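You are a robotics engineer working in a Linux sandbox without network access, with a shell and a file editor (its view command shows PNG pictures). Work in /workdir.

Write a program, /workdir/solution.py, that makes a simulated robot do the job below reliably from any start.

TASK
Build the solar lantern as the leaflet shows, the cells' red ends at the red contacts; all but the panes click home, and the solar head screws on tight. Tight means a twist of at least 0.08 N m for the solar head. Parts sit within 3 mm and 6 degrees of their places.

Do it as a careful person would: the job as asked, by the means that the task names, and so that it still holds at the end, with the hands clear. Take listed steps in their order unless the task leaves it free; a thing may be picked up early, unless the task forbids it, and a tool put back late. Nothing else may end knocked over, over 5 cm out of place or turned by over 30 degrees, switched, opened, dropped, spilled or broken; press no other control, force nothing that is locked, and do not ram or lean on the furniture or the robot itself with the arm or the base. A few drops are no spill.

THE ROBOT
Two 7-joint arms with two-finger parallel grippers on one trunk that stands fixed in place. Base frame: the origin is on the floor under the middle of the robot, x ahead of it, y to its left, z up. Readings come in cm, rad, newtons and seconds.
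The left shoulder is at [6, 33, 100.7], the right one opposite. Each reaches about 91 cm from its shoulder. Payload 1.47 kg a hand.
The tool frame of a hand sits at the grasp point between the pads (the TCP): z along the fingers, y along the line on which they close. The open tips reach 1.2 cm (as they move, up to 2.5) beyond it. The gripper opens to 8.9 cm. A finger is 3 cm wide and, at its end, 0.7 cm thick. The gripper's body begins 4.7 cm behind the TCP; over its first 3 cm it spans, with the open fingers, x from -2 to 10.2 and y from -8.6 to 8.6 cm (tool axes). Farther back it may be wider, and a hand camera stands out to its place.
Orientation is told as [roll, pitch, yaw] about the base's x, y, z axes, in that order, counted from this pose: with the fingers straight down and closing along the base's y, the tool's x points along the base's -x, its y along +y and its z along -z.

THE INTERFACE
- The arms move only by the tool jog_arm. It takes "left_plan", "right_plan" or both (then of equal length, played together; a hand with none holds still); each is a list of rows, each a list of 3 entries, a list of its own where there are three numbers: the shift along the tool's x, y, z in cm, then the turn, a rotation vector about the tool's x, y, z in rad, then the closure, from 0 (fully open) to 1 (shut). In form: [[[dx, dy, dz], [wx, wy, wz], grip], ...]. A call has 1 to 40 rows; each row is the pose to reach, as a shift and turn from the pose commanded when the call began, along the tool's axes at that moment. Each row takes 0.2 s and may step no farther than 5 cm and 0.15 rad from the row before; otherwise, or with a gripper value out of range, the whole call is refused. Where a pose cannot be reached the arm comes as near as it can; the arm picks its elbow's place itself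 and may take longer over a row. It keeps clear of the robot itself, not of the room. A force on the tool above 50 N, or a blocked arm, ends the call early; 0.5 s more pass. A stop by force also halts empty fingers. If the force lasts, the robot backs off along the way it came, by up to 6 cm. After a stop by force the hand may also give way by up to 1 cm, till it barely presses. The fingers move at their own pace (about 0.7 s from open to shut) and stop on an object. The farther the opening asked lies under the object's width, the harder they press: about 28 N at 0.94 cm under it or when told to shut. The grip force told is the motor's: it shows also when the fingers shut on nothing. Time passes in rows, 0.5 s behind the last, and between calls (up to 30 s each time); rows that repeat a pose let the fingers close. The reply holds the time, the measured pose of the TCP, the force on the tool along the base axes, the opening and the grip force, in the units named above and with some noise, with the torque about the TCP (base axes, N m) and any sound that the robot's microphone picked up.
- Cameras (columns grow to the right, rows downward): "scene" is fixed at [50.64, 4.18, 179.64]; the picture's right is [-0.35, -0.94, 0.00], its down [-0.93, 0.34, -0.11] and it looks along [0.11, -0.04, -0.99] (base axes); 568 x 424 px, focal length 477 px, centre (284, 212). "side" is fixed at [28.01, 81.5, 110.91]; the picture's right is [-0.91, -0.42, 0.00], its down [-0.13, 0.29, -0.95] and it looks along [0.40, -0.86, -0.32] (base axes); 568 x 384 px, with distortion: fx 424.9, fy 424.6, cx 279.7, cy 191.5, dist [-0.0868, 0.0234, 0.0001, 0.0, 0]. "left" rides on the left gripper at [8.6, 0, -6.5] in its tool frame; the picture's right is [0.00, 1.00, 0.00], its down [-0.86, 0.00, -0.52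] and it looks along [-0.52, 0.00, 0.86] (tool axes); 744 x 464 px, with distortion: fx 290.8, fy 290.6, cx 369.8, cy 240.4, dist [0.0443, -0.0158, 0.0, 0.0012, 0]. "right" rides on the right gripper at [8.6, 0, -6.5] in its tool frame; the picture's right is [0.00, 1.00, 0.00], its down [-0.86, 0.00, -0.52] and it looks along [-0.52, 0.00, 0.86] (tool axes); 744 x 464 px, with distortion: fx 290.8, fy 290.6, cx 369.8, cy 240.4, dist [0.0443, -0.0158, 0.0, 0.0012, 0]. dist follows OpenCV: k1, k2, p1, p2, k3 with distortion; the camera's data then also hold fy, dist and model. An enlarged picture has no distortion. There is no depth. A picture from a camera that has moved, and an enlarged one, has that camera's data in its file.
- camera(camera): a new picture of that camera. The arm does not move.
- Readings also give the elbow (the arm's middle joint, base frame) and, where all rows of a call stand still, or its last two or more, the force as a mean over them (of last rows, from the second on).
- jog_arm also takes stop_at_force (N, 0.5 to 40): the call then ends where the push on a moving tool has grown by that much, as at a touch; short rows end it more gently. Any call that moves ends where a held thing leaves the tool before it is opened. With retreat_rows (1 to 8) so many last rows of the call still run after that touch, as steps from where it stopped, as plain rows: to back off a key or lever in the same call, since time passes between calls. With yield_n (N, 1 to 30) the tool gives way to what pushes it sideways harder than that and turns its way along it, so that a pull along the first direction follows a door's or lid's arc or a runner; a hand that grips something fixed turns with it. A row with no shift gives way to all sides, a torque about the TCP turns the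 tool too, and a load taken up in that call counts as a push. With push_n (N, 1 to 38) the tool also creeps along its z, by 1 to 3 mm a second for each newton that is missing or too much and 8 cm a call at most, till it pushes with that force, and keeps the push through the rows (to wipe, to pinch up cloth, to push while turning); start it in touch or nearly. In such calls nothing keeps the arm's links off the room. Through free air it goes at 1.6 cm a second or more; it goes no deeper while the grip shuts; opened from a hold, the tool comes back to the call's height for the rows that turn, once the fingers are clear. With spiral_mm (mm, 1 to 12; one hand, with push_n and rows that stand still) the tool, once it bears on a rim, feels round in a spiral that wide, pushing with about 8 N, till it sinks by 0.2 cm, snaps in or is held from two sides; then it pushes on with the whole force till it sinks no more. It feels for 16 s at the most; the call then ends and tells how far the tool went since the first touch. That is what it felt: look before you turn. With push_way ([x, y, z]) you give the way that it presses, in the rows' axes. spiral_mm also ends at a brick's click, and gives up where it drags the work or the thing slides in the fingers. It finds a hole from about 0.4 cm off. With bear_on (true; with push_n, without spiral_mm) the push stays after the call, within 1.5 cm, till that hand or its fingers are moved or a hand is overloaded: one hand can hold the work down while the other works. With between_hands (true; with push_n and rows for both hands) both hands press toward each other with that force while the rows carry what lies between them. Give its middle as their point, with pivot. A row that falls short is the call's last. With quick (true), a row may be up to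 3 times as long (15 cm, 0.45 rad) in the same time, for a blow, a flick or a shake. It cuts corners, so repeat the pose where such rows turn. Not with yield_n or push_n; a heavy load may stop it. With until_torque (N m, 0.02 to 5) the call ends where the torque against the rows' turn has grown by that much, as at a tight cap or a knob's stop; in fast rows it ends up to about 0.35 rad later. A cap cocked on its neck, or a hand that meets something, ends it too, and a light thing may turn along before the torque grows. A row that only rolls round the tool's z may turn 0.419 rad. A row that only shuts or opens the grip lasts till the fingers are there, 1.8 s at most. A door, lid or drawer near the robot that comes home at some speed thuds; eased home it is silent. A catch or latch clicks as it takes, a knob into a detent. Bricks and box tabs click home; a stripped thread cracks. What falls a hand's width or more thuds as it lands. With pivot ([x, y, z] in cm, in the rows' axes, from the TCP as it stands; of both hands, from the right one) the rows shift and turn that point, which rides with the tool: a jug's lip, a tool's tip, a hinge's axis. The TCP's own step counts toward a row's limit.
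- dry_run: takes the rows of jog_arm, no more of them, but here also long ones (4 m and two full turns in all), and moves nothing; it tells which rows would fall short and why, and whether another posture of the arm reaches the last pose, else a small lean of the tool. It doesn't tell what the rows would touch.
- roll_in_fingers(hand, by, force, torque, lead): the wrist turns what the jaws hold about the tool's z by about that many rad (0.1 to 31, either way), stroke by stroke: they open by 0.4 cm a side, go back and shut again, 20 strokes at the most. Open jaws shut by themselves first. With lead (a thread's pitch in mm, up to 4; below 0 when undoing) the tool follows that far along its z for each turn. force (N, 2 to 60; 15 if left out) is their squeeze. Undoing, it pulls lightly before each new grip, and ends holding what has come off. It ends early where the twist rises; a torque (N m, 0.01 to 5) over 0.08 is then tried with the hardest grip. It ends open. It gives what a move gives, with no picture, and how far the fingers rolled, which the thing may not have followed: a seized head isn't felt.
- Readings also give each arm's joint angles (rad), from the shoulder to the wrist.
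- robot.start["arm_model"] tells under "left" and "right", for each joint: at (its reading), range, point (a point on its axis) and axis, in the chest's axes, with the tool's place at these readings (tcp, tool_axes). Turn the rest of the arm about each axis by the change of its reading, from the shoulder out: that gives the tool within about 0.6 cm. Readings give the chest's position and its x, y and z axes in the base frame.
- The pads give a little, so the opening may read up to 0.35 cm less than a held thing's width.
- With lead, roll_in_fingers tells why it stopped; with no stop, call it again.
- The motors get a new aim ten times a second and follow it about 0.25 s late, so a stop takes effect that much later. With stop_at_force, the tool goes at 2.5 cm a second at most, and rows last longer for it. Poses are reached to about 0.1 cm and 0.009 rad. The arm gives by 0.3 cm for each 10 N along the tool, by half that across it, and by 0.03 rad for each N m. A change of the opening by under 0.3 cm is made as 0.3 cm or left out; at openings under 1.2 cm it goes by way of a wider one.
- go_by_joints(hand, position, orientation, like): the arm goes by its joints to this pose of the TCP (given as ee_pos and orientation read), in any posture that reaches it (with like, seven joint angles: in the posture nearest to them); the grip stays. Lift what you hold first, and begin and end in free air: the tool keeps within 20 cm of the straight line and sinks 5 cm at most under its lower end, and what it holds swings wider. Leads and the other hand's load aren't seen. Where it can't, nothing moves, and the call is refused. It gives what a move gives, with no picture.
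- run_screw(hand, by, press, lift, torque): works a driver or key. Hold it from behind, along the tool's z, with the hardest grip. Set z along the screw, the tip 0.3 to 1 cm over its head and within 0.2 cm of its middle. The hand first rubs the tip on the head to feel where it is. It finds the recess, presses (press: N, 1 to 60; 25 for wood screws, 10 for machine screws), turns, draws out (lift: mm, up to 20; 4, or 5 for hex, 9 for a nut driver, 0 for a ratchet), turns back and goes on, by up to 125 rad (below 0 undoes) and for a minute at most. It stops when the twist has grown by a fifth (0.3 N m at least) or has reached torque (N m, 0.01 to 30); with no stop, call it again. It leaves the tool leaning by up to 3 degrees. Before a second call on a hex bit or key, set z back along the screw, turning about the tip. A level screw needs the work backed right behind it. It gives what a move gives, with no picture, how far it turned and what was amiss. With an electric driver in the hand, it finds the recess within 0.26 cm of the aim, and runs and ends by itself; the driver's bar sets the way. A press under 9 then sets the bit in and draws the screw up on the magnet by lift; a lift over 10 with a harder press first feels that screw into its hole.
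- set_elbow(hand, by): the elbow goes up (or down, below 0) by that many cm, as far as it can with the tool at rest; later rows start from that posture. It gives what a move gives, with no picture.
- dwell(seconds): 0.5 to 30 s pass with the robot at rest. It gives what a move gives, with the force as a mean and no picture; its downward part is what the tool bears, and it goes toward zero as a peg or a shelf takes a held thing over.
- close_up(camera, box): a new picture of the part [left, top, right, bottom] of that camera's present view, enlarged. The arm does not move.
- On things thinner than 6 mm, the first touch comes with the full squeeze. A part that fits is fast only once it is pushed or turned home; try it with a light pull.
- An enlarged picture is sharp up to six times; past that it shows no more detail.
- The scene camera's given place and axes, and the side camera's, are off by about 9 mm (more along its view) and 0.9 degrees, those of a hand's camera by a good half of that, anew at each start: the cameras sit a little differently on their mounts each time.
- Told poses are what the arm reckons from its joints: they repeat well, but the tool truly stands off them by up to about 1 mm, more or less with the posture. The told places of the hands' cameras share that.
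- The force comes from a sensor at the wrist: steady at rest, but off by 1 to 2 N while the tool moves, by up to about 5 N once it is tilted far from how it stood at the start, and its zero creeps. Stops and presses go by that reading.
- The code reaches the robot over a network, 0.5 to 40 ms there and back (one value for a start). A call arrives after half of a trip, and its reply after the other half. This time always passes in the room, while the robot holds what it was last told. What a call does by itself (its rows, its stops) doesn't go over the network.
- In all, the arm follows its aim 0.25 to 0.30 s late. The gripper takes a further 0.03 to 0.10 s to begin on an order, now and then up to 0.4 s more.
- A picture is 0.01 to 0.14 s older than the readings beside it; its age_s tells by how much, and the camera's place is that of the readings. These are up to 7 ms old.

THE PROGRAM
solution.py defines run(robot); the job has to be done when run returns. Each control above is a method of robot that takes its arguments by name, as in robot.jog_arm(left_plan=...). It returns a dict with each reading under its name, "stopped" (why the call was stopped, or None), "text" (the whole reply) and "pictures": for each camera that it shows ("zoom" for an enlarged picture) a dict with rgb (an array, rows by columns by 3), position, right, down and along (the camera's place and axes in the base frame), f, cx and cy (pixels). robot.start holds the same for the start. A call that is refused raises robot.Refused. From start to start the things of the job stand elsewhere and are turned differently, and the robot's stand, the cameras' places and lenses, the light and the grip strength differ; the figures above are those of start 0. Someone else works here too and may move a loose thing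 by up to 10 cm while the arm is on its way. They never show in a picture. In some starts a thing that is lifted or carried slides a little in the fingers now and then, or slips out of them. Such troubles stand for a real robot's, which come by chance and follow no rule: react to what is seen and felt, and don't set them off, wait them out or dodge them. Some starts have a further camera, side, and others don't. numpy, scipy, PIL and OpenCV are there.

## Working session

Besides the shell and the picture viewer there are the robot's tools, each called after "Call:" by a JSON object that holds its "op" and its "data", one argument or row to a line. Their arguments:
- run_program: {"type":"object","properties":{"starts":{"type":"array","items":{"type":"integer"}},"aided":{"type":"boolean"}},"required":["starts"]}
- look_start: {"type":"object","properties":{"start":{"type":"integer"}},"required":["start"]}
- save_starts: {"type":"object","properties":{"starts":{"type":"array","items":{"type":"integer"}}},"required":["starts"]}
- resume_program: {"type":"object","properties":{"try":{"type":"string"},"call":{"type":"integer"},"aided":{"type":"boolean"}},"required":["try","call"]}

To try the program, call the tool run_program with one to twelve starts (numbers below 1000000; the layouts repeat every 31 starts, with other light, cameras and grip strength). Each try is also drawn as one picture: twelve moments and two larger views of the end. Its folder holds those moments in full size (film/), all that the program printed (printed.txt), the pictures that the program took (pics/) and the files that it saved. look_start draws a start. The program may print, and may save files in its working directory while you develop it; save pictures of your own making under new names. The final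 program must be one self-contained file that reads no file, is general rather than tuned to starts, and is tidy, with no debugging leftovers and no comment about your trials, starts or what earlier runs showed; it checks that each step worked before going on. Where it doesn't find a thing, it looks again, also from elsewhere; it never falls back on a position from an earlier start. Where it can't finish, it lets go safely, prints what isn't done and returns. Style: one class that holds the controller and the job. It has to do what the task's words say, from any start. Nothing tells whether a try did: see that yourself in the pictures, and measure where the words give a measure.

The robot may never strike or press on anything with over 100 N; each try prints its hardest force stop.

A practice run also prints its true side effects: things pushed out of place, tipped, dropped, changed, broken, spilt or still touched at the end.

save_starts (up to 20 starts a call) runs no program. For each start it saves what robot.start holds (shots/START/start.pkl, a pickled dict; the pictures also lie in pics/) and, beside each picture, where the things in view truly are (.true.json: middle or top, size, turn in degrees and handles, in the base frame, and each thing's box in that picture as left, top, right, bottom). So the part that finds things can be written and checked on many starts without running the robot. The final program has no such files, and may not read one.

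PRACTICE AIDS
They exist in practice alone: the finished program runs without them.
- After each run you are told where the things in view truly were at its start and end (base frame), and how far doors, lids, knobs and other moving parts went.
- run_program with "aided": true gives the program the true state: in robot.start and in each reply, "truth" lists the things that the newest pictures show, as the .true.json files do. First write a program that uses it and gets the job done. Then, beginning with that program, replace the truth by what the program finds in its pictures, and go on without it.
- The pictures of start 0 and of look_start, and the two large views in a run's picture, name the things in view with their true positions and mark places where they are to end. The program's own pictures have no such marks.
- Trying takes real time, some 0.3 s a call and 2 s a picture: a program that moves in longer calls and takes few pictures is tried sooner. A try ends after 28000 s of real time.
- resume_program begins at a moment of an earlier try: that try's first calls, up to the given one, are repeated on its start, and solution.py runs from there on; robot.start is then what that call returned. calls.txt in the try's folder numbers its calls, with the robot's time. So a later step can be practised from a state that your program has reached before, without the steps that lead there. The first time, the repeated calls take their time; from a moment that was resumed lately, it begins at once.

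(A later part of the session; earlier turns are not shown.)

```bash
cd /workdir && ls -la . src dev && wc -l src/*.py && cat mk.sh && cat src/f_job.py
```

```text
.:
total 160
drwxr-xr-x  10 agent agent  4096 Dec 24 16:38 .
drwxr-xr-x  22 root  root   4096 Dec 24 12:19 ..
drwxr-xr-x   2 agent agent  4096 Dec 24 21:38 __pycache__
drwxr-xr-x   3 agent agent  4096 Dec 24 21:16 dev
-rwxr-xr-x   1 agent agent   358 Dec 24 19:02 ev.sh
-rwxr-xr-x   1 agent agent   138 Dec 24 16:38 lg.sh
-rwxr-xr-x   1 agent agent   110 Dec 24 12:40 mk.sh
-rw-r--r--   1 agent agent  1238 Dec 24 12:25 mont.py
drwxr-xr-x   2 agent agent  4096 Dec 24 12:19 pics
drwxr-xr-x 144 agent agent  4096 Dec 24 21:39 runs
drwxr-xr-x  33 agent agent  4096 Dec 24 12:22 shots
-rw-r--r--   1 agent agent 98579 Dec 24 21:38 solution.py
drwxr-xr-x   2 agent agent  4096 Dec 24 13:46 src
drwxr-xr-x   3 agent agent  4096 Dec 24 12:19 start0
-rw-r--r--   1 agent agent   808 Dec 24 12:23 tab.py
drwxr-xr-x   2 agent agent  4096 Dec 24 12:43 view

dev:
total 324
drwxr-xr-x  3 agent agent 4096 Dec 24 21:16 .
drwxr-xr-x 10 agent agent 4096 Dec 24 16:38 ..
-rw-r--r--  1 agent agent 1307 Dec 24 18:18 c18.py
-rw-r--r--  1 agent agent 1636 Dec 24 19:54 cal2.py
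-rw-r--r--  1 agent agent 2550 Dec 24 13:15 col.py
-rw-r--r--  1 agent agent 2962 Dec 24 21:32 cs.py
-rw-r--r--  1 agent agent  593 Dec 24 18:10 cut.py
-rw-r--r--  1 agent agent  742 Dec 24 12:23 e1.py
-rw-r--r--  1 agent agent 1363 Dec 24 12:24 e2.py
-rw-r--r--  1 agent agent 1454 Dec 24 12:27 e3.py
-rw-r--r--  1 agent agent 1994 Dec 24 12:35 e4.py
-rw-r--r--  1 agent agent 3403 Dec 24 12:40 e5.py
-rw-r--r--  1 agent agent 8108 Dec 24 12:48 e6.py
-rw-r--r--  1 agent agent 1613 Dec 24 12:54 e7.py
-rw-r--r--  1 agent agent  586 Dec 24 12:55 e8.py
-rw-r--r--  1 agent agent 1655 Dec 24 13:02 e9.py
-rw-r--r--  1 agent agent 2195 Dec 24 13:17 f1.py
-rw-r--r--  1 agent agent 1459 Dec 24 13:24 f2.py
-rw-r--r--  1 agent agent  383 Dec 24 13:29 f3.py
-rw-r--r--  1 agent agent 3217 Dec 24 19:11 fake.py
-rwxr-xr-x  1 agent agent  250 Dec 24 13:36 fk.sh
-rw-r--r--  1 agent agent   22 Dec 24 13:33 full.py
-rw-r--r--  1 agent agent 3334 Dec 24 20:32 fz.py
-rw-r--r--  1 agent agent 1042 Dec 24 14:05 g1.py
-rw-r--r--  1 agent agent  602 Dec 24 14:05 g2.py
-rw-r--r--  1 agent agent 1452 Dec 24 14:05 g3.py
-rw-r--r--  1 agent agent  520 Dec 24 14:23 g4.py
-rw-r--r--  1 agent agent  545 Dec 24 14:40 g5.py
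-rw-r--r--  1 agent agent  735 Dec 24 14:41 g6.py
-rw-r--r--  1 agent agent  963 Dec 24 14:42 h1.py
-rw-r--r--  1 agent agent  931 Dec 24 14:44 h2.py
-rw-r--r--  1 agent agent 1702 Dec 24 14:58 h3.py
-rw-r--r--  1 agent agent  238 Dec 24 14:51 h3.sh
-rw-r--r--  1 agent agent 1941 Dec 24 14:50 h4.py
-rw-r--r--  1 agent agent  276 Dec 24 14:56 h5.py
-rw-r--r--  1 agent agent  786 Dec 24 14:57 h6.py
-rw-r--r--  1 agent agent 1166 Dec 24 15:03 h7.py
-rw-r--r--  1 agent agent  487 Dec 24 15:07 h8.py
-rw-r--r--  1 agent agent 1640 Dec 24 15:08 h9.py
-rw-r--r--  1 agent agent 2493 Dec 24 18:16 hunt.py
-rw-r--r--  1 agent agent 1348 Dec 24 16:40 inject.py
-rw-r--r--  1 agent agent 1763 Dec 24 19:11 inject2.py
-rw-r--r--  1 agent agent  135 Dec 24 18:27 j1.py
-rw-r--r--  1 agent agent  136 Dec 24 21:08 j2.py
-rw-r--r--  1 agent agent  401 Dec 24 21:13 j3.py
-rw-r--r--  1 agent agent  418 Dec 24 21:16 j4.py
-rw-r--r--  1 agent agent  632 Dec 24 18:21 k1.py
-rw-r--r--  1 agent agent  418 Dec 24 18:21 k2.py
-rw-r--r--  1 agent agent  957 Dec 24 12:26 kin0.py
-rw-r--r--  1 agent agent  710 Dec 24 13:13 layouts.py
-rw-r--r--  1 agent agent 5906 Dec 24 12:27 lib0.py
-rw-r--r--  1 agent agent 2558 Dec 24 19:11 lying.py
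-rw-r--r--  1 agent agent 1043 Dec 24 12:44 m1.py
-rw-r--r--  1 agent agent 2546 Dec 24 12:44 m2.py
-rw-r--r--  1 agent agent 2077 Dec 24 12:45 m3.py
-rw-r--r--  1 agent agent  768 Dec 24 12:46 m4.py
-rw-r--r--  1 agent agent 1404 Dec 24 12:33 mbase.py
-rw-r--r--  1 agent agent  716 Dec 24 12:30 meas.py
-rw-r--r--  1 agent agent 1215 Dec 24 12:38 mfing.py
-rw-r--r--  1 agent agent  840 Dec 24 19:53 mnt.py
-rw-r--r--  1 agent agent 1238 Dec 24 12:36 mont.py
-rw-r--r--  1 agent agent  605 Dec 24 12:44 mparts.py
-rw-r--r--  1 agent agent  912 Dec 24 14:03 ov.py
-rw-r--r--  1 agent agent 1102 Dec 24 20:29 r1.py
-rw-r--r--  1 agent agent 1228 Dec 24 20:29 r2.py
-rw-r--r--  1 agent agent  885 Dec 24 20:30 r3.py
-rw-r--r--  1 agent agent  396 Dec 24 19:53 rde.py
-rw-r--r--  1 agent agent  507 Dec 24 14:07 rep.py
-rw-r--r--  1 agent agent  232 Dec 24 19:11 res.py
-rw-r--r--  1 agent agent  404 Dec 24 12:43 show.py
-rw-r--r--  1 agent agent   23 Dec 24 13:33 surv.py
-rw-r--r--  1 agent agent 1325 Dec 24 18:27 t1.py
-rw-r--r--  1 agent agent  732 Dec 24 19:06 t2.py
-rw-r--r--  1 agent agent 1166 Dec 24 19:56 top.py
-rw-r--r--  1 agent agent 1619 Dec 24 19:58 top2.py
-rw-r--r--  1 agent agent 3993 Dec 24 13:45 vis.py
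drwxr-xr-x  2 agent agent 4096 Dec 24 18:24 worlds
-rw-r--r--  1 agent agent 5195 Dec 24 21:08 xlib.py

src:
total 112
drwxr-xr-x  2 agent agent  4096 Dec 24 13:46 .
drwxr-xr-x 10 agent agent  4096 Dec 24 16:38 ..
-rw-r--r--  1 agent agent 13942 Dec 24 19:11 a_geom.py
-rw-r--r--  1 agent agent  6148 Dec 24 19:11 b_models.py
-rw-r--r--  1 agent agent  3550 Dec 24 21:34 b_robot.py
-rw-r--r--  1 agent agent 15681 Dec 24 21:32 b_search.py
-rw-r--r--  1 agent agent 14829 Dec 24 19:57 c_control.py
-rw-r--r--  1 agent agent 17980 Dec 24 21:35 d_see.py
-rw-r--r--  1 agent agent  7879 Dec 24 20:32 e_plan.py
-rw-r--r--  1 agent agent 13353 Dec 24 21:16 f_job.py
  306 src/a_geom.py
   98 src/b_models.py
   70 src/b_robot.py
  260 src/b_search.py
  279 src/c_control.py
  300 src/d_see.py
  121 src/e_plan.py
  269 src/f_job.py
 1703 total
#!/bin/bash
cd /workdir; cat src/[a-y]_*.py dev/xlib.py "$@" > solution.py; python3 -m py_compile solution.py

    # -------------------------------------------------------------- handling

    def outline(self, *things):
        return np.vstack([carry(thing.pose @ thing.kind.box, CUBE) for thing in things])

    def pick(self, plan):
        hand, thing, width = plan.hand, plan.thing, plan.hold.width
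        if thing is self.load:
            return
        expected = thing.pose
        self.fingers(hand, width + plan.slack)
        self.travel(hand, shift(z=HOVER) @ thing.pose @ plan.grip)
        subject = thing.home if thing.stowed and thing.kind is PANE else thing
        sway, height = 0.05 if subject.kind is POST else 0.002, 0.3 if thing.kind is CELL else 0.04
        spread = [0.3, 0.3, 0.1, 0.03, 0.03, 0.08] if thing.askew else [0.8, 0.8, height, sway, sway, 0.15]
        self.confirm(self.look(hand, self.outline(subject), 1.5), subject, spread)
        if np.linalg.norm((thing.pose - expected)[:3, 3]) > 1.2:
            raise Mishap(f'the {thing.kind.name} has been moved')
        goal = thing.pose @ plan.grip
        self.move(hand, shift(z=HOVER - 0.8) @ goal)
        if thing.kind is CELL and thing.pose[2, 3] > self.table + 0.95:
            self.glide(hand, shift(z=0.5) @ goal, 0.5, stop_at_force=5)
            self.glide(hand, shift(z=-0.4) @ goal, 0.12, stop_at_force=2.5)
        else:
            self.glide(hand, goal, 0.5, stop_at_force=5)
        if self.tool(hand)[2, 3] > goal[2, 3] + (0.5 if thing.askew else 0.3):
            raise Mishap(f'the fingers met something over the {thing.kind.name}')
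        self.fingers(hand, 0)
        if not self.pinches(width):
            self.fingers(hand, max(width + plan.slack, self.opening(hand) + RELEASE))
            self.lost = thing
            raise Mishap(f'the {thing.kind.name} is not between the pads')
        missed = six_of(inverse(self.tool(hand)) @ goal) * (1, 0, 1, 0, 1, 0)
        missed[1] = np.median(self.pad_offsets[hand][-5:])
        self.load, thing.grip, thing.hold = thing, step(missed) @ inverse(plan.grip), plan.hold
        thing.stowed = thing.askew = False
        self.rise(hand, plan.lift)
        self.check_grip()

    def let_go(self, hand):
        thing = self.load
        self.update(thing, self.tool(hand) @ thing.grip)
        self.fingers(hand, max(thing.hold.width, self.opening(hand)) + RELEASE)
        self.load = None
        tips = bounds(self.tool(hand) @ hand_boxes(thing.hold.width))[0][:, 2].min()
        self.rise(hand, max(HOVER, self.outline(thing)[:, 2].max() + 1 - tips))

    def put_down(self):
        """Lowers the part straight down till it bears, and lets go of it."""
        hand = self.active
        self.glide(hand, shift(z=self.table + 1 - self.tool(hand)[2, 3]) @ self.tool(hand), 0.5, stop_at_force=6)
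        self.let_go(hand)

    def set_down(self, plan):
        hand, thing = plan.hand, plan.thing
        self.travel(hand, shift(z=HOVER) @ plan.target @ inverse(thing.grip))
        self.confirm_load([self.look_at_load()])
        goal = plan.target @ inverse(thing.grip)
        self.move(hand, shift(z=1.5) @ goal, 0.5, stop_at_force=5)
        self.glide(hand, shift(z=-0.4) @ goal, 0.2, stop_at_force=3)
        self.let_go(hand)
        self.update(thing, plan.target)
        self.confirm(self.look(hand, self.outline(thing), 1.5), thing, [0.8, 0.8, 0.1, 0.005, 0.005, 0.15])

    def align(self, hand, seat):
        """Brings the part right over its seat, by pictures that show both; gives the tool's pose with the part seated."""
        thing = self.load
        for _ in range(4):
            views = [self.look_at_load(self.base)]
            if not thing.hold.drop:
                self.confirm(views[0], self.base, NUDGED)
            self.confirm_load(views + (self.side_views(thing) if thing.kind is PANE else []))
            target = self.base.pose @ seat
            if not thing.kind.turns:
                target = target @ turn(z=heading(inverse(target) @ thing.pose))
            goal = target @ inverse(thing.grip)
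            error = six_of(inverse(shift(z=thing.kind.lead) @ target) @ thing.pose)
            self.note(f'align {thing.kind.name}', error)
            if np.linalg.norm((target - thing.pose)[:2, 3]) < 0.08 and np.linalg.norm(error[3:]) < 0.02:
                break
            self.move(hand, shift(z=thing.kind.lead) @ goal)
        return goal

    def press(self, hand, force, **options):
        down = self.tool(hand)[2, :3] * -1
        return self.jog(hand, [np.zeros(6)] * 6, push_n=force, push_way=down.tolist(), **options)

    def lower(self, hand, goal, feel):
        """Lowers the part till it bears, feeling round for the way in if asked; tells whether it has entered its seat."""
        kind, drop = self.load.kind, self.load.hold.drop
        entered = 1.5 if kind is PANE else kind.snap + 0.25

        def height():
            return self.tool(hand)[2, 3] - goal[2, 3] - drop

        self.glide(hand, shift(z=-0.2 - height()) @ self.tool(hand), 0.3, stop_at_force=4)
        self.note(f'touch {kind.name}', (self.tool(hand) - goal)[:3, 3])
        self.check_grip()
        if kind is PANE and entered < height() < kind.lead - drop - 2.5:
            self.glide(hand, shift(z=-0.2 - height()) @ self.tool(hand), 0.3, stop_at_force=10, yield_n=2)
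            self.note(f'push {kind.name}', (self.tool(hand) - goal)[:3, 3])
        elif kind is not PANE and feel and height() > entered:
            self.press(hand, 8, spiral_mm=3)
            self.note(f'spiral {kind.name}', (self.tool(hand) - goal)[:3, 3])
        return height() < entered

    def click_home(self, hand):
        """Pushes the part home, ever harder till it has been heard to click; tells whether it did."""
        for force in (20, 30, 36):
            self.press(hand, force)
            self.note('press', force, self.tool(hand)[:3, 3], self.heard)
            if 'snap' in self.heard:
                return True
        return False

    def roll(self, hand, angle, **options):
        """Turns the head in the fingers; gives how far they rolled, and whether the twist rose to the torque asked for."""
        text = self.call('roll_in_fingers', hand=hand, by=angle, lead=math.copysign(4, angle), force=30, **options)['text']
        self.closure[hand] = 1 - self.opening(hand) / WIDEST
        return sum(map(float, re.findall(r'rolled: (-?[\d.]+)', text))), 'rose to the torque' in text

    def screw_tight(self, hand):
        """Turns the head on till the twist is well over what counts as tight; takes it off again if it binds within its first turn."""
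        rolled, tight = self.roll(hand, 14, torque=0.15)
        if tight and rolled > 2 * PI:
            return True
        self.roll(hand, -14)
        self.fingers(hand, 0)
        return False

    def insert(self, plan):
        hand, thing, kind = plan.hand, plan.thing, plan.thing.kind
        thing.aim = inverse(self.base.pose) @ plan.target
        self.travel(hand, shift(z=kind.lead) @ plan.target @ inverse(thing.grip))
        for attempt, aside in enumerate((0, 0, 0.15, -0.15)):
            goal = self.align(hand, thing.aim @ shift(y=aside * (kind is PANE)))
            if kind is HEAD and lean(goal) > 0.06:
                raise Mishap(f'the {kind.name} has tilted in the fingers')
            self.heard = ''
            if self.lower(hand, goal, kind is CELL or attempt > 0):
                if kind is PANE or (self.screw_tight(hand) if kind is HEAD else self.click_home(hand)):
                    break
            self.rise(hand, goal[2, 3] + kind.lead - self.tool(hand)[2, 3])
        else:
            raise Mishap(f'the {kind.name} does not go in')
        self.let_go(hand)
        self.check_seated(hand, thing)
        thing.seat = thing.aim

    def check_seated(self, hand, thing):
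        """Looks how the lantern stands now, and whether a part that gave no click is all the way in."""
        thing.pose = self.base.pose @ thing.aim
        view = self.look(hand, self.outline(thing, self.base), 0.8)
        lantern = self.fit(view, self.base, TURNED if thing.kind is HEAD else NUDGED)
        if lantern is not None:
            self.update(self.base, lantern)
        thing.pose = self.base.pose @ thing.aim
        if 'snap' not in self.heard:
            view = next(iter(self.side_views(thing)), view) if thing.kind is PANE else view
            play = 0.8 if thing.kind is HEAD else 0.002
            seen = self.fit(view, thing, [play, play, 1.0, 0.001, 0.001, 0.001])
            self.note(f'placed {thing.kind.name}', seen is not None and six_of(inverse(thing.pose) @ seen))
            if seen is None:
                self.lost = thing
                raise Mishap(f'the {thing.kind.name} is not in its seat')
            if (seen - thing.pose)[2, 3] > 0.3:
                thing.pose, thing.askew = seen, True
                raise Mishap(f'the {thing.kind.name} stands too high')

    # -------------------------------------------------------------- the job

    def lay_aside(self, thing, keep_clear=()):
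        plan = self.detour(thing, keep_clear=keep_clear)
        if plan is None:
            raise Mishap(f'the {thing.kind.name} cannot be laid aside')
        self.pick(plan)
        self.set_down(plan)

    def prepare_site(self):
        if self.load and self.load is not self.base:
            self.lay_aside(self.load)
        poses, in_the_way = self.building_site()
        for thing in in_the_way:
            self.lay_aside(thing, [poses[0] @ BASE.box])
        if poses:
            plan = self.plan(self.base, self.base.pose, poses, False)
            if plan is None:
                raise Mishap('the base is out of reach')
            self.pick(plan)
            self.set_down(plan)

    def fit_part(self, kind, seats):
        """Builds in one part of a kind, on the farthest free seat that it can be taken to, by way of the table if need be.

        A part in the hand goes first, then one that has fallen on the lantern, then one that has left its fixture.
        """
        filled = np.array([thing.seat[:3, 3] for thing in self.lantern() if thing.kind is kind] + [(0, 0, -9)])
        free = sorted((seat for seat in seats if np.linalg.norm(filled - seat[:3, 3], axis=1).min() > 1), key=lambda seat: -(self.base.pose @ seat)[0, 3])
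        free = [self.seats(kind, seat) for seat in free]
        loose = sorted((thing for thing in self.things if thing.kind is kind and thing.seat is None), key=lambda thing: -thing.pose[1, 3])
        loose = [self.load] if self.load else [thing for thing in loose if self.in_lantern(thing, thing.pose)] or loose
        for group in ([thing for thing in loose if thing.stowed == stowed] for stowed in (False, True)):
            plan = self.first_plan(group, free)
            if plan is None and group and (aside := self.detour(group[0], sum(free, []))):
                self.pick(aside)
                self.set_down(aside)
                plan = self.first_plan(group[:1], free)
            if plan:
                self.pick(plan)
                return self.insert(plan)
        raise Mishap(f'the {kind.name} lies so that it cannot be taken to its place')

    def recover(self, attempt):
        """After a mishap: lifts the hand clear, sees whether it still holds its part, and finds what has gone astray."""
        if self.active and self.tool(self.active)[2, 3] < self.table + 25:
            self.rise(self.active, 3)
        if self.load:
            with contextlib.suppress(Mishap):
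                self.confirm_load([self.look_at_load()])
        if self.lost:
            self.seek(self.lost)
            self.lost = None
        elif attempt > 1 and not self.unknown:
            self.review()

    def persist(self, action, *arguments):
        """Does a step of the job, recovering from mishaps and beginning it anew a few times."""
        for attempt in range(ATTEMPTS):
            try:
                if attempt:
                    self.recover(attempt)
                return action(*arguments)
            except Mishap as mishap:
                self.note('MISHAP', self.reply['clock'], mishap)
                if attempt == ATTEMPTS - 1:
                    raise

    def note(self, *a): pass

    def withdraw(self):
        """Lays down what the hand still holds, and takes both hands clear."""
        if self.load:
            with contextlib.suppress(Mishap):
                self.lay_aside(self.load)
        if self.load:
            self.put_down()
        for hand in HANDS:
            try:
                self.park(hand)
            except Mishap:
                self.glide(hand, shift(z=8) @ self.tool(hand))

    def build(self):
        """Does the whole job, or as much of it as can be done, and says what is left."""
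        left = [kind for kind, seats in STEPS for _ in seats]
        try:
            self.persist(self.survey)
            self.persist(self.feel_table)
            self.persist(self.prepare_site)
            for kind, seats in STEPS:
                for _ in seats:
                    self.persist(self.fit_part, kind, seats)
                    left.remove(kind)
            print('The lantern is built.')
        except Mishap as mishap:
            print(f'Stopped: {mishap}. Not built in: {", ".join(kind.name for kind in left)}.')
        with contextlib.suppress(Mishap):
            self.withdraw()
```

```bash
cd /workdir && cat src/c_control.py
```

```text
class Mishap(Exception):
    """A step did not go as planned."""


@dataclasses.dataclass(eq=False)
class Thing:
    """Something on the table or in a hand."""
    kind: SimpleNamespace
    pose: np.ndarray
    home: 'Thing' = None  # the fixture that it came in
    stowed: bool = False  # whether it is in that fixture
    askew: bool = False  # whether it has fallen and does not rest flat on the table
    seat: np.ndarray = None  # its pose in the base, once it is built in
    grip: np.ndarray = None  # its pose in the tool, while it is held
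    aim: np.ndarray = None  # the seat that it was last taken to
    hold: SimpleNamespace = None  # the pinch by which it is held


class LanternBuilder:
    """The controller of the two arms, and the job."""

    def __init__(self, robot):
        self.robot = robot
        self.reply = robot.start
        self.closure = dict.fromkeys(HANDS, 0.0)
        self.mount_error = dict.fromkeys(HANDS, np.eye(4))
        self.pad_offsets = {hand: [0.0] for hand in HANDS}
        self.sights = []
        self.heard = ''
        self.table = 74.0
        self.front = None
        self.room = []
        self.unknown = [cuboid((25, 110), (-70, 70), (0, self.table + 15))]
        self.things = []
        self.base = None
        self.load = None
        self.lost = None
        self.active = None

    # -------------------------------------------------------------- readings

    def call(self, control, **arguments):
        try:
            self.reply = {**self.reply, **getattr(self.robot, control)(**arguments)}
        except self.robot.Refused as refusal:
            raise Mishap(str(refusal)) from refusal
        self.heard += ''.join(line for line in self.reply['text'].splitlines() if line.startswith('heard'))
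        return self.reply

    def reading(self, hand, name):
        return np.array(self.reply[f'{hand}_{name}'], float)

    def tool(self, hand):
        pose = shift(*self.reading(hand, 'ee_pos'))
        pose[:3, :3] = Rotation.from_euler('xyz', self.reading(hand, 'orientation')).as_matrix()
        return pose @ DOWN

    def opening(self, hand):
        return round(float(self.reading(hand, 'grip_width')), 2)

    def holds(self, hand):
        return self.load is not None and hand == self.active

    # -------------------------------------------------------------- kinematics

    def shoulder(self, hand):
        return np.add(self.robot.start['chest position'], self.robot.start['arm_model'][hand]['point'][0])

    def arm(self, hand, angles):
        """The tool's pose and the joints' points and axes at these joint angles."""
        model = self.robot.start['arm_model'][hand]
        rotation, origin = np.eye(3), np.array(self.robot.start['chest position'], float)
        points, axes = np.array(model['point']), unit(np.array(model['axis']))
        for k, change in enumerate(angles - np.array(model['at'])):
            joint = cv2.Rodrigues(axes[k] * change)[0]
            moved = rotation @ (points[k] - joint @ points[k])
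            points[k], axes[k] = rotation @ points[k] + origin, rotation @ axes[k]
            rotation, origin = rotation @ joint, origin + moved
        pose = shift(*(rotation @ model['tcp'] + origin))
        pose[:3, :3] = rotation @ np.array(model['tool_axes']).T
        return pose, points, axes

    def posture(self, hand, pose):
        """Joint angles for the pose with the elbow straight up, or None where the arm would be near a limit."""
        wrist = carry(pose, [0, 0, -24.7]) - self.shoulder(hand)
        if np.linalg.norm(wrist) > 73:
            return None
        angles = np.array([math.atan2(wrist[1], wrist[0]) * self.robot.start['arm_model'][hand]['axis'][0][2], 0.3, 0, 1.7, 0, 1.0, 0])
        at, _, axes = self.arm(hand, angles)
        angles[6] = heading(inverse(at) @ pose) * (axes[6] @ at[:3, 2])
        free = [0, 1, 3, 4, 5, 6]
        for _ in range(20):
            at, points, axes = self.arm(hand, angles)
            error = np.r_[(pose[:3, 3] - at[:3, 3]) / 30, cv2.Rodrigues(pose[:3, :3] @ at[:3, :3].T)[0].ravel()]
            if np.abs(error).max() < 5e-4:
                angles[6] = wrap(angles[6])
                roomy = 0.62 < angles[3] < 2.9 and 0.2 < angles[5] < 2.7 and abs(angles[4]) < 2.4 and abs(angles[6]) < 2.9
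                return angles if roomy else None
            jacobian = np.vstack([np.cross(axes, at[:3, 3] - points).T / 30, axes.T])[:, free]
            change = jacobian.T @ np.linalg.solve(jacobian @ jacobian.T + 1e-3 * np.eye(6), error)
            angles[free] += change * min(1.0, 0.5 / np.abs(change).max())
        return None

    def body(self, hand, angles, opening):
        """The tool's pose, and boxes round the hand, the forearm and the elbow."""
        pose, points, axes = self.arm(hand, angles)
        forearm, elbow = limb(points[5], points[3], axes[5], 11), limb(points[3], points[2], axes[3], 12.5)
        return pose, np.concatenate([pose @ hand_boxes(opening), [forearm, elbow]])

    def obstacles(self, hand, without=(), parked=True):
        """Boxes round the room, the things on the table and the other arm, be it parked or where it is."""
        other = OTHER[hand]
        angles = self.posture(other, PARK[other]) if parked else self.reading(other, 'joint angles')
        return np.array([*self.room, *self.unknown, *self.body(other, angles, WIDEST)[1], *self.boxes(without)])

    def boxes(self, without=()):
        return [thing.pose @ thing.kind.box for thing in self.others(without)]

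    # -------------------------------------------------------------- motion

    def jog(self, hand, steps, **options):
        """Plays steps (shift and rotation vector in the tool's axes) as rows; gives the reason of a stop, if any."""
        rows = [[list(map(float, six[:3])), list(map(float, six[3:])), self.closure[hand]] for six in steps]
        return self.call('jog_arm', **{f'{hand}_plan': rows}, **options)['stopped']

    def glide(self, hand, goal, pace=3.0, **options):
        """Goes straight to the goal, by pace cm a row at most; gives the reason of a stop, if any."""
        change = six_of(inverse(self.tool(hand)) @ goal)
        count = min(math.ceil(max(np.linalg.norm(change[:3]) / pace, np.linalg.norm(change[3:]) / 0.1, 1e-6)), 39)
        return self.jog(hand, [change * share / count for share in np.r_[np.arange(count) + 0.5, count]], **options)

    def move(self, hand, goal, pace=3.0, **options):
        stopped = self.glide(hand, goal, pace, **options)
        if stopped:
            raise Mishap(stopped)

    def rise(self, hand, height):
        self.move(hand, shift(z=height) @ self.tool(hand), 1.5)

    def swing(self, hand, pose, angles, splits=2):
        """Goes to the pose by the joints, in two halves if it is refused in one go."""
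        try:
            stopped = self.call('go_by_joints', hand=hand, position=pose[:3, 3].tolist(), like=angles.tolist(),
                                orientation=Rotation.from_matrix((pose @ DOWN)[:3, :3]).as_euler('xyz').tolist())['stopped']
        except Mishap:
            if not splits:
                raise
            self.note('split swing', self.reading(hand, 'joint angles'), angles)
            halfway = (self.reading(hand, 'joint angles') + angles) / 2
            self.swing(hand, self.arm(hand, halfway)[0], halfway, splits - 1)
            return self.swing(hand, pose, angles, splits - 1)
        if stopped:
            raise Mishap(stopped)

    def fingers(self, hand, opening):
        self.closure[hand] = float(np.clip(1 - opening / WIDEST, 0, 1))
        self.jog(hand, [np.zeros(6)] * 2)

    def route(self, hand, goal):
        """The lowest clear way to the goal: the poses after rising and before sinking, and the posture for the second."""
        opening, load = self.opening(hand), self.load if self.holds(hand) else None
        carried = np.array([load.grip @ load.kind.box] if load else np.zeros((0, 4, 4)))
        obstacles = self.obstacles(hand, [load], parked=False)
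        ends = [(self.tool(hand), self.reading(hand, 'joint angles')), (goal, self.posture(hand, goal))]
        allowance = max(0.0, 0.8 - clearance(self.body(hand, ends[0][1], opening)[1][-2:], obstacles))

        def gap(angles):
            """The least clearance; links that begin in a tight spot may stay as near as they are."""
            pose, boxes = self.body(hand, angles, opening)
            return min(clearance(np.concatenate([boxes[:-2], pose @ carried]), obstacles), clearance(boxes[-2:], obstacles) + allowance)

        def clear(first, last, margin):
            count = math.ceil(np.abs(last - first) @ (35, 35, 20, 20, 10, 12, 5) + 1e-6)
            near = gap(first) - 0.25, gap(last) - 0.25
            return all(gap(first + (last - first) * k / count) > min(margin, near[0] + 0.2 * k, near[1] + 0.2 * (count - k))
                       for k in range(1, count))

        @functools.cache
        def station(end, margin, height, pull):
            """The pose and posture over an end, drawn toward the shoulder by pull for each cm of lift; None if they are blocked."""
            pose, below = ends[end]
            lift = max(0.0, self.table + height - bounds(pose @ np.concatenate([hand_boxes(opening), carried]))[0][:, 2].min())
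            pose = shift(*unit((self.shoulder(hand) - pose[:3, 3])[:2]) * pull * lift, lift) @ pose
            angles = self.posture(hand, pose) if lift else below
            least = margin / 3 if end else min(margin / 3, gap(below) - 0.01 + (gap(below) < 0))
            return (pose, angles) if angles is not None and gap(angles) > least and clear(below, angles, 0) else None

        pulls = sorted(itertools.product((0, 0.4, 0.8, -0.4), repeat=2), key=lambda pair: np.abs(pair).sum())
        for margin, height, pair in itertools.product((1.5, 0.5), np.arange(7.5, 48, 2.5), pulls) if ends[1][1] is not None else ():
            up, over = (station(end, margin, height, pull) for end, pull in enumerate(pair))
            if up and over and clear(up[1], over[1], margin):
                return up[0], *over
        raise Mishap('there is no clear way for the arm')

    def convey(self, hand, goal):
        """Takes the hand to the goal over whatever is in the way."""
        up, over, angles = self.route(hand, goal)
        if np.linalg.norm((up - self.tool(hand))[:3, 3]) > 0.1:
            self.move(hand, up)
        self.swing(hand, over, angles)
        if np.linalg.norm((over - goal)[:3, 3]) > 0.1:
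            self.move(hand, goal, stop_at_force=8)

    def park(self, hand):
        if np.abs(self.tool(hand) - PARK[hand]).max() > 0.5:
            self.convey(hand, PARK[hand])

    def travel(self, hand, goal):
        """Parks the other hand, then takes this one to the goal."""
        self.park(OTHER[hand])
        if self.load is None:
            self.active = hand
        self.convey(hand, goal)

    # -------------------------------------------------------------- pictures

    def look(self, hand, points=None, margin=1.0):
        """A picture of the hand's camera, enlarged to the points with a margin in cm."""
        lens = self.robot.start['pictures'][hand]
        size = np.array(lens['rgb'].shape[1::-1], float)
        low, high = np.zeros(2), size
        if points is not None:
            local = carry(inverse(self.tool(hand) @ MOUNT @ self.mount_error[hand]), points)
            depth = np.maximum(local[:, 2:], 2.0)
            slopes = np.clip(np.vstack([(local[:, :2] - margin) / depth, (local[:, :2] + margin) / depth]), -1.3, 1.3)
            square = (slopes ** 2).sum(1, keepdims=True)
            pixels = slopes * (1 + lens['dist'][0] * square + lens['dist'][1] * square ** 2) * lens['f'] + (lens['cx'], lens['cy'])
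            low, high = np.clip(pixels.min(0), 0, size), np.clip(pixels.max(0), 0, size)
            span = size * np.clip(((high - low) / size).max(), 1 / 6, 1)
            low = np.clip((low + high - span) / 2, 0, size - span)
            high = low + span
        picture = self.call('close_up', camera=hand, box=[round(v) for v in (*low, *high)])['pictures']['zoom']
        opening = self.load.hold.width + 0.2 if self.holds(hand) else self.opening(hand)
        return make_view(picture, hand, self.tool(hand) @ MOUNT, self.mount_error[hand], opening, self.table)

    def viewpoint(self, hand, point, distance, ways, parked=True):
        """A pose from which the hand's camera points at the point from that far: the first of the ways (bearing,
        outward tilt and yaw of the tool) that is within reach and clear, or None."""
        obstacles = self.obstacles(hand, [self.load] if parked else [], parked)
        for bearing, tilt, yaw in ways:
            pose = turn(z=bearing) @ turn(y=-tilt) @ turn(z=yaw) @ DOWN
            pose[:3, 3] = point - carry(pose @ MOUNT, unit(np.array([0, -0.15, 1])) * distance)
            angles = self.posture(hand, pose)
            if angles is not None and clearance(self.body(hand, angles, WIDEST)[1], obstacles) > (1.5 if parked else 2.9):
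                return pose
        return None

    def bearing(self, hand, point):
        return math.atan2(*(point - self.shoulder(hand))[1::-1])

    def gaze(self, hand, point, distance, yaws):
        """Points the hand's camera at the point, with the tool as upright as the arm allows; tells whether it could."""
        pose = self.viewpoint(hand, point, distance, itertools.product([self.bearing(hand, point)], np.arange(0, 1.0, 0.15), yaws))
        if pose is not None:
            self.travel(hand, pose)
        return pose is not None

    def side_views(self, pane):
        """The picture, if it can be had, that the free hand takes of the lantern and of the face of a pane in or over it.

        The camera's pose is corrected so that the picture agrees with where the lantern is known to be.
        """
        hand, point = OTHER[self.active], pane.pose[:3, 3]
        bearings = [self.bearing(hand, point) + swing for swing in (0, 0.3, -0.3, 0.6, -0.6, 0.9, -0.9)]
        ways = [(bearing, tilt, 0) for bearing in bearings for tilt in (0.6, 0.45, 0.75) if abs(math.sin(bearing - heading(pane.pose))) > 0.55]
        if np.abs(self.tool(hand) - PARK[hand]).max() < 0.5:
            pose = self.viewpoint(hand, point, 36, ways, parked=False)
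            if pose is None:
                return []
            self.convey(hand, pose)
        view = self.look(hand, self.outline(pane, self.base), 1.5)
        view.blockers.append(([planes_of(solid) for solid in finger_solids(self.opening(self.active), 0.15)], self.tool(self.active)))
        seen = self.fit(view, self.base, [0.4, 0.4, 0.4, 0.004, 0.004, 0.004])
        if seen is None:
            return []
        view.pose = self.base.pose @ inverse(seen) @ view.pose
        return [view]
```

```bash
cd /workdir && cat src/d_see.py
```

```text
    # -------------------------------------------------------------- knowing where things are

    def add(self, kind, pose=UPRIGHT, home=None):
        self.things.append(Thing(kind, pose, home, home is not None))
        return self.things[-1]

    def lantern(self):
        return [thing for thing in self.things if thing.seat is not None]

    def in_lantern(self, thing, pose):
        """Tells whether a loose thing in that pose lies in or on the lantern."""
        return thing is not self.base and clearance(pose[None] @ thing.kind.box, self.base.pose[None] @ cuboid((-5.6, 5.6), (-5.6, 5.6), (0, 25))) < 0

    def carried_by(self, thing):
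        """The thing and all that is built into it or stands in it."""
        if thing is self.base:
            return self.lantern()
        return [other for other in self.things if other is thing or other.stowed and other.home is thing]

    def update(self, thing, pose):
        change = pose @ inverse(thing.pose)
        for member in self.carried_by(thing):
            member.pose = change @ member.pose

    def others(self, without):
        return [thing for thing in self.things if thing not in without]

    def blockers(self, around, without=()):
        """The solids of the things near a pose, which may hide it."""
        return [(thing.kind.model.solids, thing.pose) for thing in self.others(without) if np.linalg.norm((thing.pose - around)[:2, 3]) < 22]

    def model_of(self, members):
        """One wire model of several things, in the frame of the first."""
        return assembled([(member.kind.model, inverse(members[0].pose) @ member.pose) for member in members])

    def find(self, views, thing, region, floor=0.0):
        """Where in the region, that high over the table, the pictures may show a thing: scores and poses, the best first."""
        kind, members = thing.kind, self.carried_by(thing)
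        model, obstacles = self.model_of(members), self.others(members + [thing.home] * (kind is CELL))
        bare = [masked(view, [(other.kind.model.corners, other.pose) for other in obstacles], 0) for view in views]
        found = []
        for rest in kind.rests:
            lie = shift(z=self.table + floor) @ resting(kind, rest)
            reach = np.maximum(np.ptp(carry(lie, kind.model.corners), axis=0)[:2] / 8, 1.0)
            for colours, pose in likely_poses(bare, kind, lie, region, self.room + [other.pose @ other.kind.box for other in obstacles]):
                frame = pose @ inverse(lie) @ shift(z=self.table)
                pose, support = refit(views, model, pose, frame, [*reach, 0.01, 0.001, 0.001, 0.2], self.blockers(pose, members))
                self.note('    cand', kind.name, pose[:3, 3], support, colours)
                found.append((support + colours, pose))
        return sorted(found, key=lambda each: -each[0])

    def wide_view(self, hand):
        """A picture of all that the hand's camera sees, with the fingers out of the way if they are empty."""
        if self.closure[hand] > 0 and not self.holds(hand):
            self.fingers(hand, WIDEST)
        return self.look(hand)

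    def peer(self, point, yaws):
        """A picture of the table round a point, by the nearer hand that is free; as a list, empty if none can be had."""
        for hand in sorted(HANDS, key=lambda hand: abs(point[1] - self.shoulder(hand)[1])):
            with contextlib.suppress(Mishap):
                if not self.holds(hand) and self.gaze(hand, np.r_[point[:2], self.table], 36, yaws):
                    return [self.wide_view(hand)]
        return []

    def locate(self, views, thing, region, floor=0.0):
        """Puts a thing where the pictures show it, after a closer look if they leave a doubt; tells whether it was found."""
        found = self.find(views, thing, region, floor) if views else []
        sure = found[:1] if found and found[0][0] > 0.3 + max([0.8] + [score for score, _ in found[1:]]) else []
        for score, pose in found[:3]:
            if not sure and score > 0.6:
                point = (pose @ thing.kind.box)[:2, 3]
                close = self.peer(point, (PI, 2.2, -2.2))
                sure = [each for each in self.find(close, thing, (point - 5, point + 5), floor) if each[0] > 1.0] if close else []
        if sure:
            pose, turns = sure[0][1], thing.kind.turns if sure[0][1][2, 2] > 0.9 else 0
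            alike = [pose @ turn(z=2 * PI * k / turns) for k in range(turns)] or [pose]
            self.update(thing, min(alike, key=lambda each: np.abs(each - thing.pose)[:3, :3].sum()))
        return bool(sure)

    def overview(self, offset):
        """Pictures of the table, two by each hand."""
        views = []
        for hand, side in zip(HANDS, (1, -1)):
            for x, tilt in ((48, 0.3), (66, 0.6)):
                with contextlib.suppress(Mishap):
                    self.travel(hand, shift(x - abs(offset) / 2, side * (21 - offset), self.table + 33) @ turn(y=-tilt) @ turn(z=PI) @ DOWN)
                    views.append(self.wide_view(hand))
        return views

    def search(self, views, kind, floor=0.0):
        """Finds a new thing, with what stands in it, in the pictures of the table, taking more of them from elsewhere if need be."""
        thing = self.add(kind)
        for slot in kind.slots:
            self.add(kind.holds, slot, thing)
        for offset in (None, 12, -6):
            if offset is not None:
                views += self.overview(offset)
            if any(self.locate(some, thing, WORKSPACE, floor) for some in ([[view] for view in views[:-5:-1]] if kind is BASE else [views[-4:]])):
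                return thing
        raise Mishap(f'the {kind.name} is not to be seen')

    def survey(self):
        """Finds the base, calibrates the cameras on it, then finds the room's edges and all other things."""
        self.things = []
        views = self.overview(0)
        self.front, self.room = room_layout(views, self.table)
        self.base = self.search(views, BASE)
        self.base.seat = np.eye(4)
        self.sights = self.sight_base()
        self.calibrate(0.15)
        for view in views:
            view.pose = view.told @ self.mount_error[view.hand]
        self.front, self.room = room_layout(views, self.table)
        for kind in (ROOF, RACK, HOLDER):
            self.search(views, kind)
        cells = [self.search(views, CELL, 0.5) for _ in range(2)]
        middle = np.mean([cell.pose[:3, 3] for cell in cells], axis=0)
        rest = self.add(REST, shift(*middle[:2], self.table) @ turn(z=heading(cells[0].pose, 2)))
        for cell in cells:
            cell.home = rest
        for kind in (COVER, HEAD, CANDLE):
            self.search(views, kind)
        self.unknown = []

    def sight_base(self):
        """Looks at the base from several sides; gives for each picture the hand, its camera's told pose and the base's pose in that camera."""
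        sights = []
        for hand in HANDS[::-1]:
            for yaw in (-0.7, -2.0, 2.0, 0.7):
                if self.gaze(hand, self.base.pose[:3, 3] + (0, 0, 2), 38, [yaw]):
                    view = self.look(hand, [self.base.pose[:3, 3] + (0, 0, 2)], 10)
                    pose, support = refit([view], BASE.model, self.base.pose, self.base.pose, [1.8, 1.8, 1.2, 0.03, 0.03, 0.08])
                    if not sights:
                        pose = toward_contacts(view, pose)
                        self.base.pose = self.base.pose @ turn(z=heading(inverse(self.base.pose) @ pose))
                        pose, support = refit([view], BASE.model, pose, pose, [0.5, 0.5, 0.5, 0.03, 0.03, 0.03])
                    if support > 0.5:
                        sights.append((hand, view.told, inverse(view.pose) @ pose))
        if min(sum(sight[0] == hand for sight in sights) for hand in HANDS) < 2:
            raise Mishap('the base is not seen well enough to calibrate the cameras')
        return sights

    def calibrate(self, doubt):
        """Works out how the cameras sit, where the base is and how high the table, which is known within the doubt."""
        guess = shift(*self.base.pose[:2, 3], self.table) @ turn(z=heading(self.base.pose))

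        def misfit(values):
            errors, base = dict(zip(HANDS, values[:12].reshape(2, 6))), guess @ step(values[12:])
            return np.concatenate([six_of(inverse(base) @ told @ step(errors[hand]) @ seen) / (0.04, 0.04, 0.05, 0.005, 0.005, 0.003)
                                   for hand, told, seen in self.sights] +
                                  [error / (0.5, 0.5, 0.5, 0.01, 0.01, 0.01) for error in errors.values()] +
                                  [values[14:17] / (doubt, 0.002, 0.002)])

        values = optimize.least_squares(misfit, optimize.least_squares(misfit, np.zeros(18)).x, loss='soft_l1').x
        self.mount_error = dict(zip(HANDS, map(step, values[:12].reshape(2, 6))))
        self.base.pose = guess @ step(values[12:] * (1, 1, 1, 0, 0, 1))
        self.table = self.base.pose[2, 3]

    def feel_table(self):
        """Touches a free spot of the table with the finger tips, and corrects the cameras and all heights by what it feels."""
        spots, inland, reach = self.table_spots()
        space = np.minimum(distance_from([*self.room, *self.boxes()], spots), inland)
        poses = [shift(*spots[k], self.table + tip_depth(0)) @ turn(z=yaw) @ DOWN
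                 for k in np.argsort(0.1 * np.abs(reach['left'] - 50) - np.minimum(space, 5))[:100] for yaw in (PI, 2, -2)]
        obstacles = self.obstacles('left')
        pose = next((pose for pose in poses if self.strain('left', pose, HOVER, 0, obstacles) < 1.5), poses[0])
        self.fingers('left', 0)
        self.travel('left', shift(z=HOVER) @ pose)
        self.move('left', shift(z=1.2) @ pose, 0.5, stop_at_force=5)
        if not self.glide('left', shift(z=-1.2) @ pose, 0.1, stop_at_force=2.5):
            raise Mishap('the table is not felt where it was seen')
        change = self.tool('left')[2, 3] - pose[2, 3]
        self.table += change
        for thing in self.things:
            thing.pose = shift(z=change) @ thing.pose
        self.calibrate(0.003)
        self.note('  TABLE', change, self.table, *[six_of(e) * [1, 1, 1, 100, 100, 100] for e in self.mount_error.values()], self.base.pose[:3, 3])
        self.rise('left', HOVER)

    def fit(self, view, thing, spread, least=0.45):
        """The pose of a thing, with what is built into it, near where it should be; None if it is not there."""
        members = self.lantern() if thing is self.base else [thing]
        centre = (thing.pose @ thing.kind.box)[:3, 3]
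        frame = thing.pose if abs(thing.pose[2, 2]) > 0.9 else shift(*centre) @ turn(z=heading(thing.pose, 2))
        pose, support = refit([view], self.model_of(members), thing.pose, frame, spread, self.blockers(thing.pose, members))
        return pose if support > least else None

    def confirm(self, view, thing, spread):
        """Updates a thing's pose from a picture; it counts as lost if it is not there."""
        pose = self.fit(view, thing, spread)
        if pose is None:
            self.lost = thing
            raise Mishap(f'the {thing.kind.name} is not where it was')
        self.update(thing, pose)

    def look_at_load(self, *others):
        hand, load = self.active, self.load
        self.update(load, self.tool(hand) @ load.grip)
        return self.look(hand, self.outline(load, *others), 1.2)

    def pinches(self, width):
        """Tells whether the opening fits a part of that width."""
        return -min(0.45, width / 2) < self.opening(self.active) - width < 0.25

    def check_grip(self):
        """A part that no longer sits between the pads is lost, somewhere under the hand; if it still hangs there, it is put down."""
        load = self.load
        if not self.pinches(load.hold.width):
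            self.update(load, self.tool(self.active) @ load.grip)
            if self.opening(self.active) > 0.1:
                self.put_down()
            self.update(load, shift(z=self.table - self.outline(load)[:, 2].min()) @ load.pose)
            self.load, self.lost = None, load
            raise Mishap(f'the {load.kind.name} has slipped in the hand')

    def confirm_load(self, views):
        """Fits the part in the hand, which may have slid between the pads or left them.

        Across the pads a pane shows too little of itself; there it lies where the hand's other parts were seen to lie.
        """
        self.check_grip()
        load, tool = self.load, self.tool(self.active)
        frame, blockers = tool @ shift(z=tip_depth(load.hold.width) - 0.7), self.blockers(tool, self.carried_by(load))
        across = np.array([1, 0.001, 1, 0.001, 1, 0.001] if load.hold is BY_FACES else [1] * 6)
        pose, support = refit(views, load.kind.model, tool @ load.grip, frame, across * [0.1, 0.08, 0.06, 0.01, 0.005, 0.02], blockers)
        if load.hold is not BY_FACES or len(views) > 1:
            slid, borne_out = refit(views, load.kind.model, tool @ load.grip, frame, across * [1.2, 0.08, 1.2, 0.015, 0.2, 0.03], blockers)
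            pose = slid if borne_out > support + 0.06 else pose
        self.update(load, pose)
        load.grip = inverse(tool) @ pose
        if load.kind in (CELL, COVER, POST):
            self.pad_offsets[self.active].append(load.grip[1, 3])

    def likely_places(self, thing):
        """The free slots of a part's fixture and the seat that it was bound for; each with a spread and a name."""
        filled = np.array([other.pose[:3, 3] for other in self.others([thing])])
        slots = [thing.home.pose @ slot for slot in thing.home.kind.slots] if thing.home else []
        places = [(pose, [0.15, 0.15, 0.1, 0.04, 0.04, 0.03], 'stowed') for pose in slots if np.linalg.norm(filled - pose[:3, 3], axis=1).min() > 1]
        if thing.aim is not None:
            places.append((shift(z=thing.kind.snap) @ self.base.pose @ thing.aim, [0.2, 0.2, 0.8, 0.02, 0.02, 0.02], 'on its seat'))
        return places

    def inspect(self, thing, point):
        """Looks at the table round a point from three sides, and finds the thing there; tells whether it did."""
        views = [view for yaws in ((1.2, 2.0, 0.6), (-1.2, -2.0, -0.6), (PI, 2.2, -2.2)) for view in self.peer(point, yaws)]
        if views and thing is self.base and (pose := self.fit(views[-1], thing, TURNED, 0.6)) is not None:
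            self.update(thing, pose)
            return True
        if len(views) < 2 or thing.kind in (BASE, HOLDER, RACK):
            return self.locate(views, thing, (point - 20, point + 20))
        if thing.kind in (POST, PANE) and self.fit(views[-1], thing.home, NUDGED) is None:
            self.locate(views, thing.home, (point - 25, point + 25))
        return self.recognise([over_table(view, self.front, self.room) for view in views], thing, point)

    def recognise(self, views, thing, point):
        """Finds a part near a point, be it flat on the table, in a likely place or askew on other things; tells whether it did."""
        kind, found = thing.kind, []
        tumbled, filling = tumbled_poses(views, kind, self.others([thing]), np.r_[point, self.table])
        flat = [(pose, [0.01, 0.01, 0.01, 0.001, 0.001, 0.001], 'flat') for _, pose in self.find(views, thing, (point - 20, point + 20))[:2]]
        guesses = flat + [(pose, [0.5, 0.5, 0.5, 0.12, 0.12, 0.2], 'askew') for pose in tumbled]
        if kind is POST:
            guesses += [(pose @ shift(z=12.1) @ turn(y=PI), np.add(spread, (0, 0, 0.8, 0, 0, 0)), how) for pose, spread, how in guesses[:5]]
            tops = [shift(*carry(pose, (0, 0, 6 + 4 * pose[2, 2]))) @ turn(z=heading(pose)) for pose in tumbled[:4] if abs(pose[2, 2]) > 0.9]
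            guesses += [(top @ shift(z=-10), [0.5, 0.5, 0.8, 0.01, 0.01, 0.5], 'askew') for top in tops]
        for pose, spread, how in guesses + self.likely_places(thing):
            pose, support = refit(views, kind.model, pose, pose @ shift(*kind.box[:3, 3]), spread, self.blockers(pose, [thing]))
            if support > 0.5 and carry(pose, kind.model.corners)[:, 2].min() > self.table - 0.4:
                found.append((support + 0.5 * filling(pose) + 0.05 * pose[2, 2] + 0.07 * (how != 'askew'), pose, how))
            self.note('    any', kind.name, how, (pose @ kind.box)[:3, 3], pose[:3, 2], support, filling(pose))
        score, pose, how = max(found, key=lambda each: each[0], default=(0, None, None))
        if score < 0.85:
            return False
        if not kind.turns and pose[2, 2] < 0.9:
            pose = pose @ turn(z=math.atan2(-pose[2, 1], -pose[2, 0]))
        thing.pose, thing.stowed, thing.askew = pose, how == 'stowed', how in ('askew', 'on its seat')
        return True

    def seek(self, thing):
        """Finds a thing that is not where it should be: near there first, then all over the table."""
        thing.stowed = False
        if self.inspect(thing, (thing.pose @ thing.kind.box)[:2, 3]):
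            return
        for offset in (0, 12):
            views = [over_table(view, self.front, self.room) for view in self.overview(offset)]
            for _, pose in self.find(views, thing, WORKSPACE)[:2]:
                if self.inspect(thing, (pose @ thing.kind.box)[:2, 3]):
                    return
        raise Mishap(f'the {thing.kind.name} is not to be seen')

    def review(self):
        """Looks over the table, and finds again whatever has left its place."""
        views = self.overview(0)
        for thing in self.others([self.load, *self.lantern()[1:]]):
            members = self.carried_by(thing)
            support = fine_fit(views, self.model_of(members), thing.pose, thing.pose, [0.1] * 3 + [0.01] * 3, self.blockers(thing.pose, members))[1]
            self.note('  review', thing.kind.name, support)
            if support < 0.4 and not thing.stowed and thing.kind is not REST:
                self.locate(views, thing, WORKSPACE, 0.25 * (thing.kind is CELL))
```

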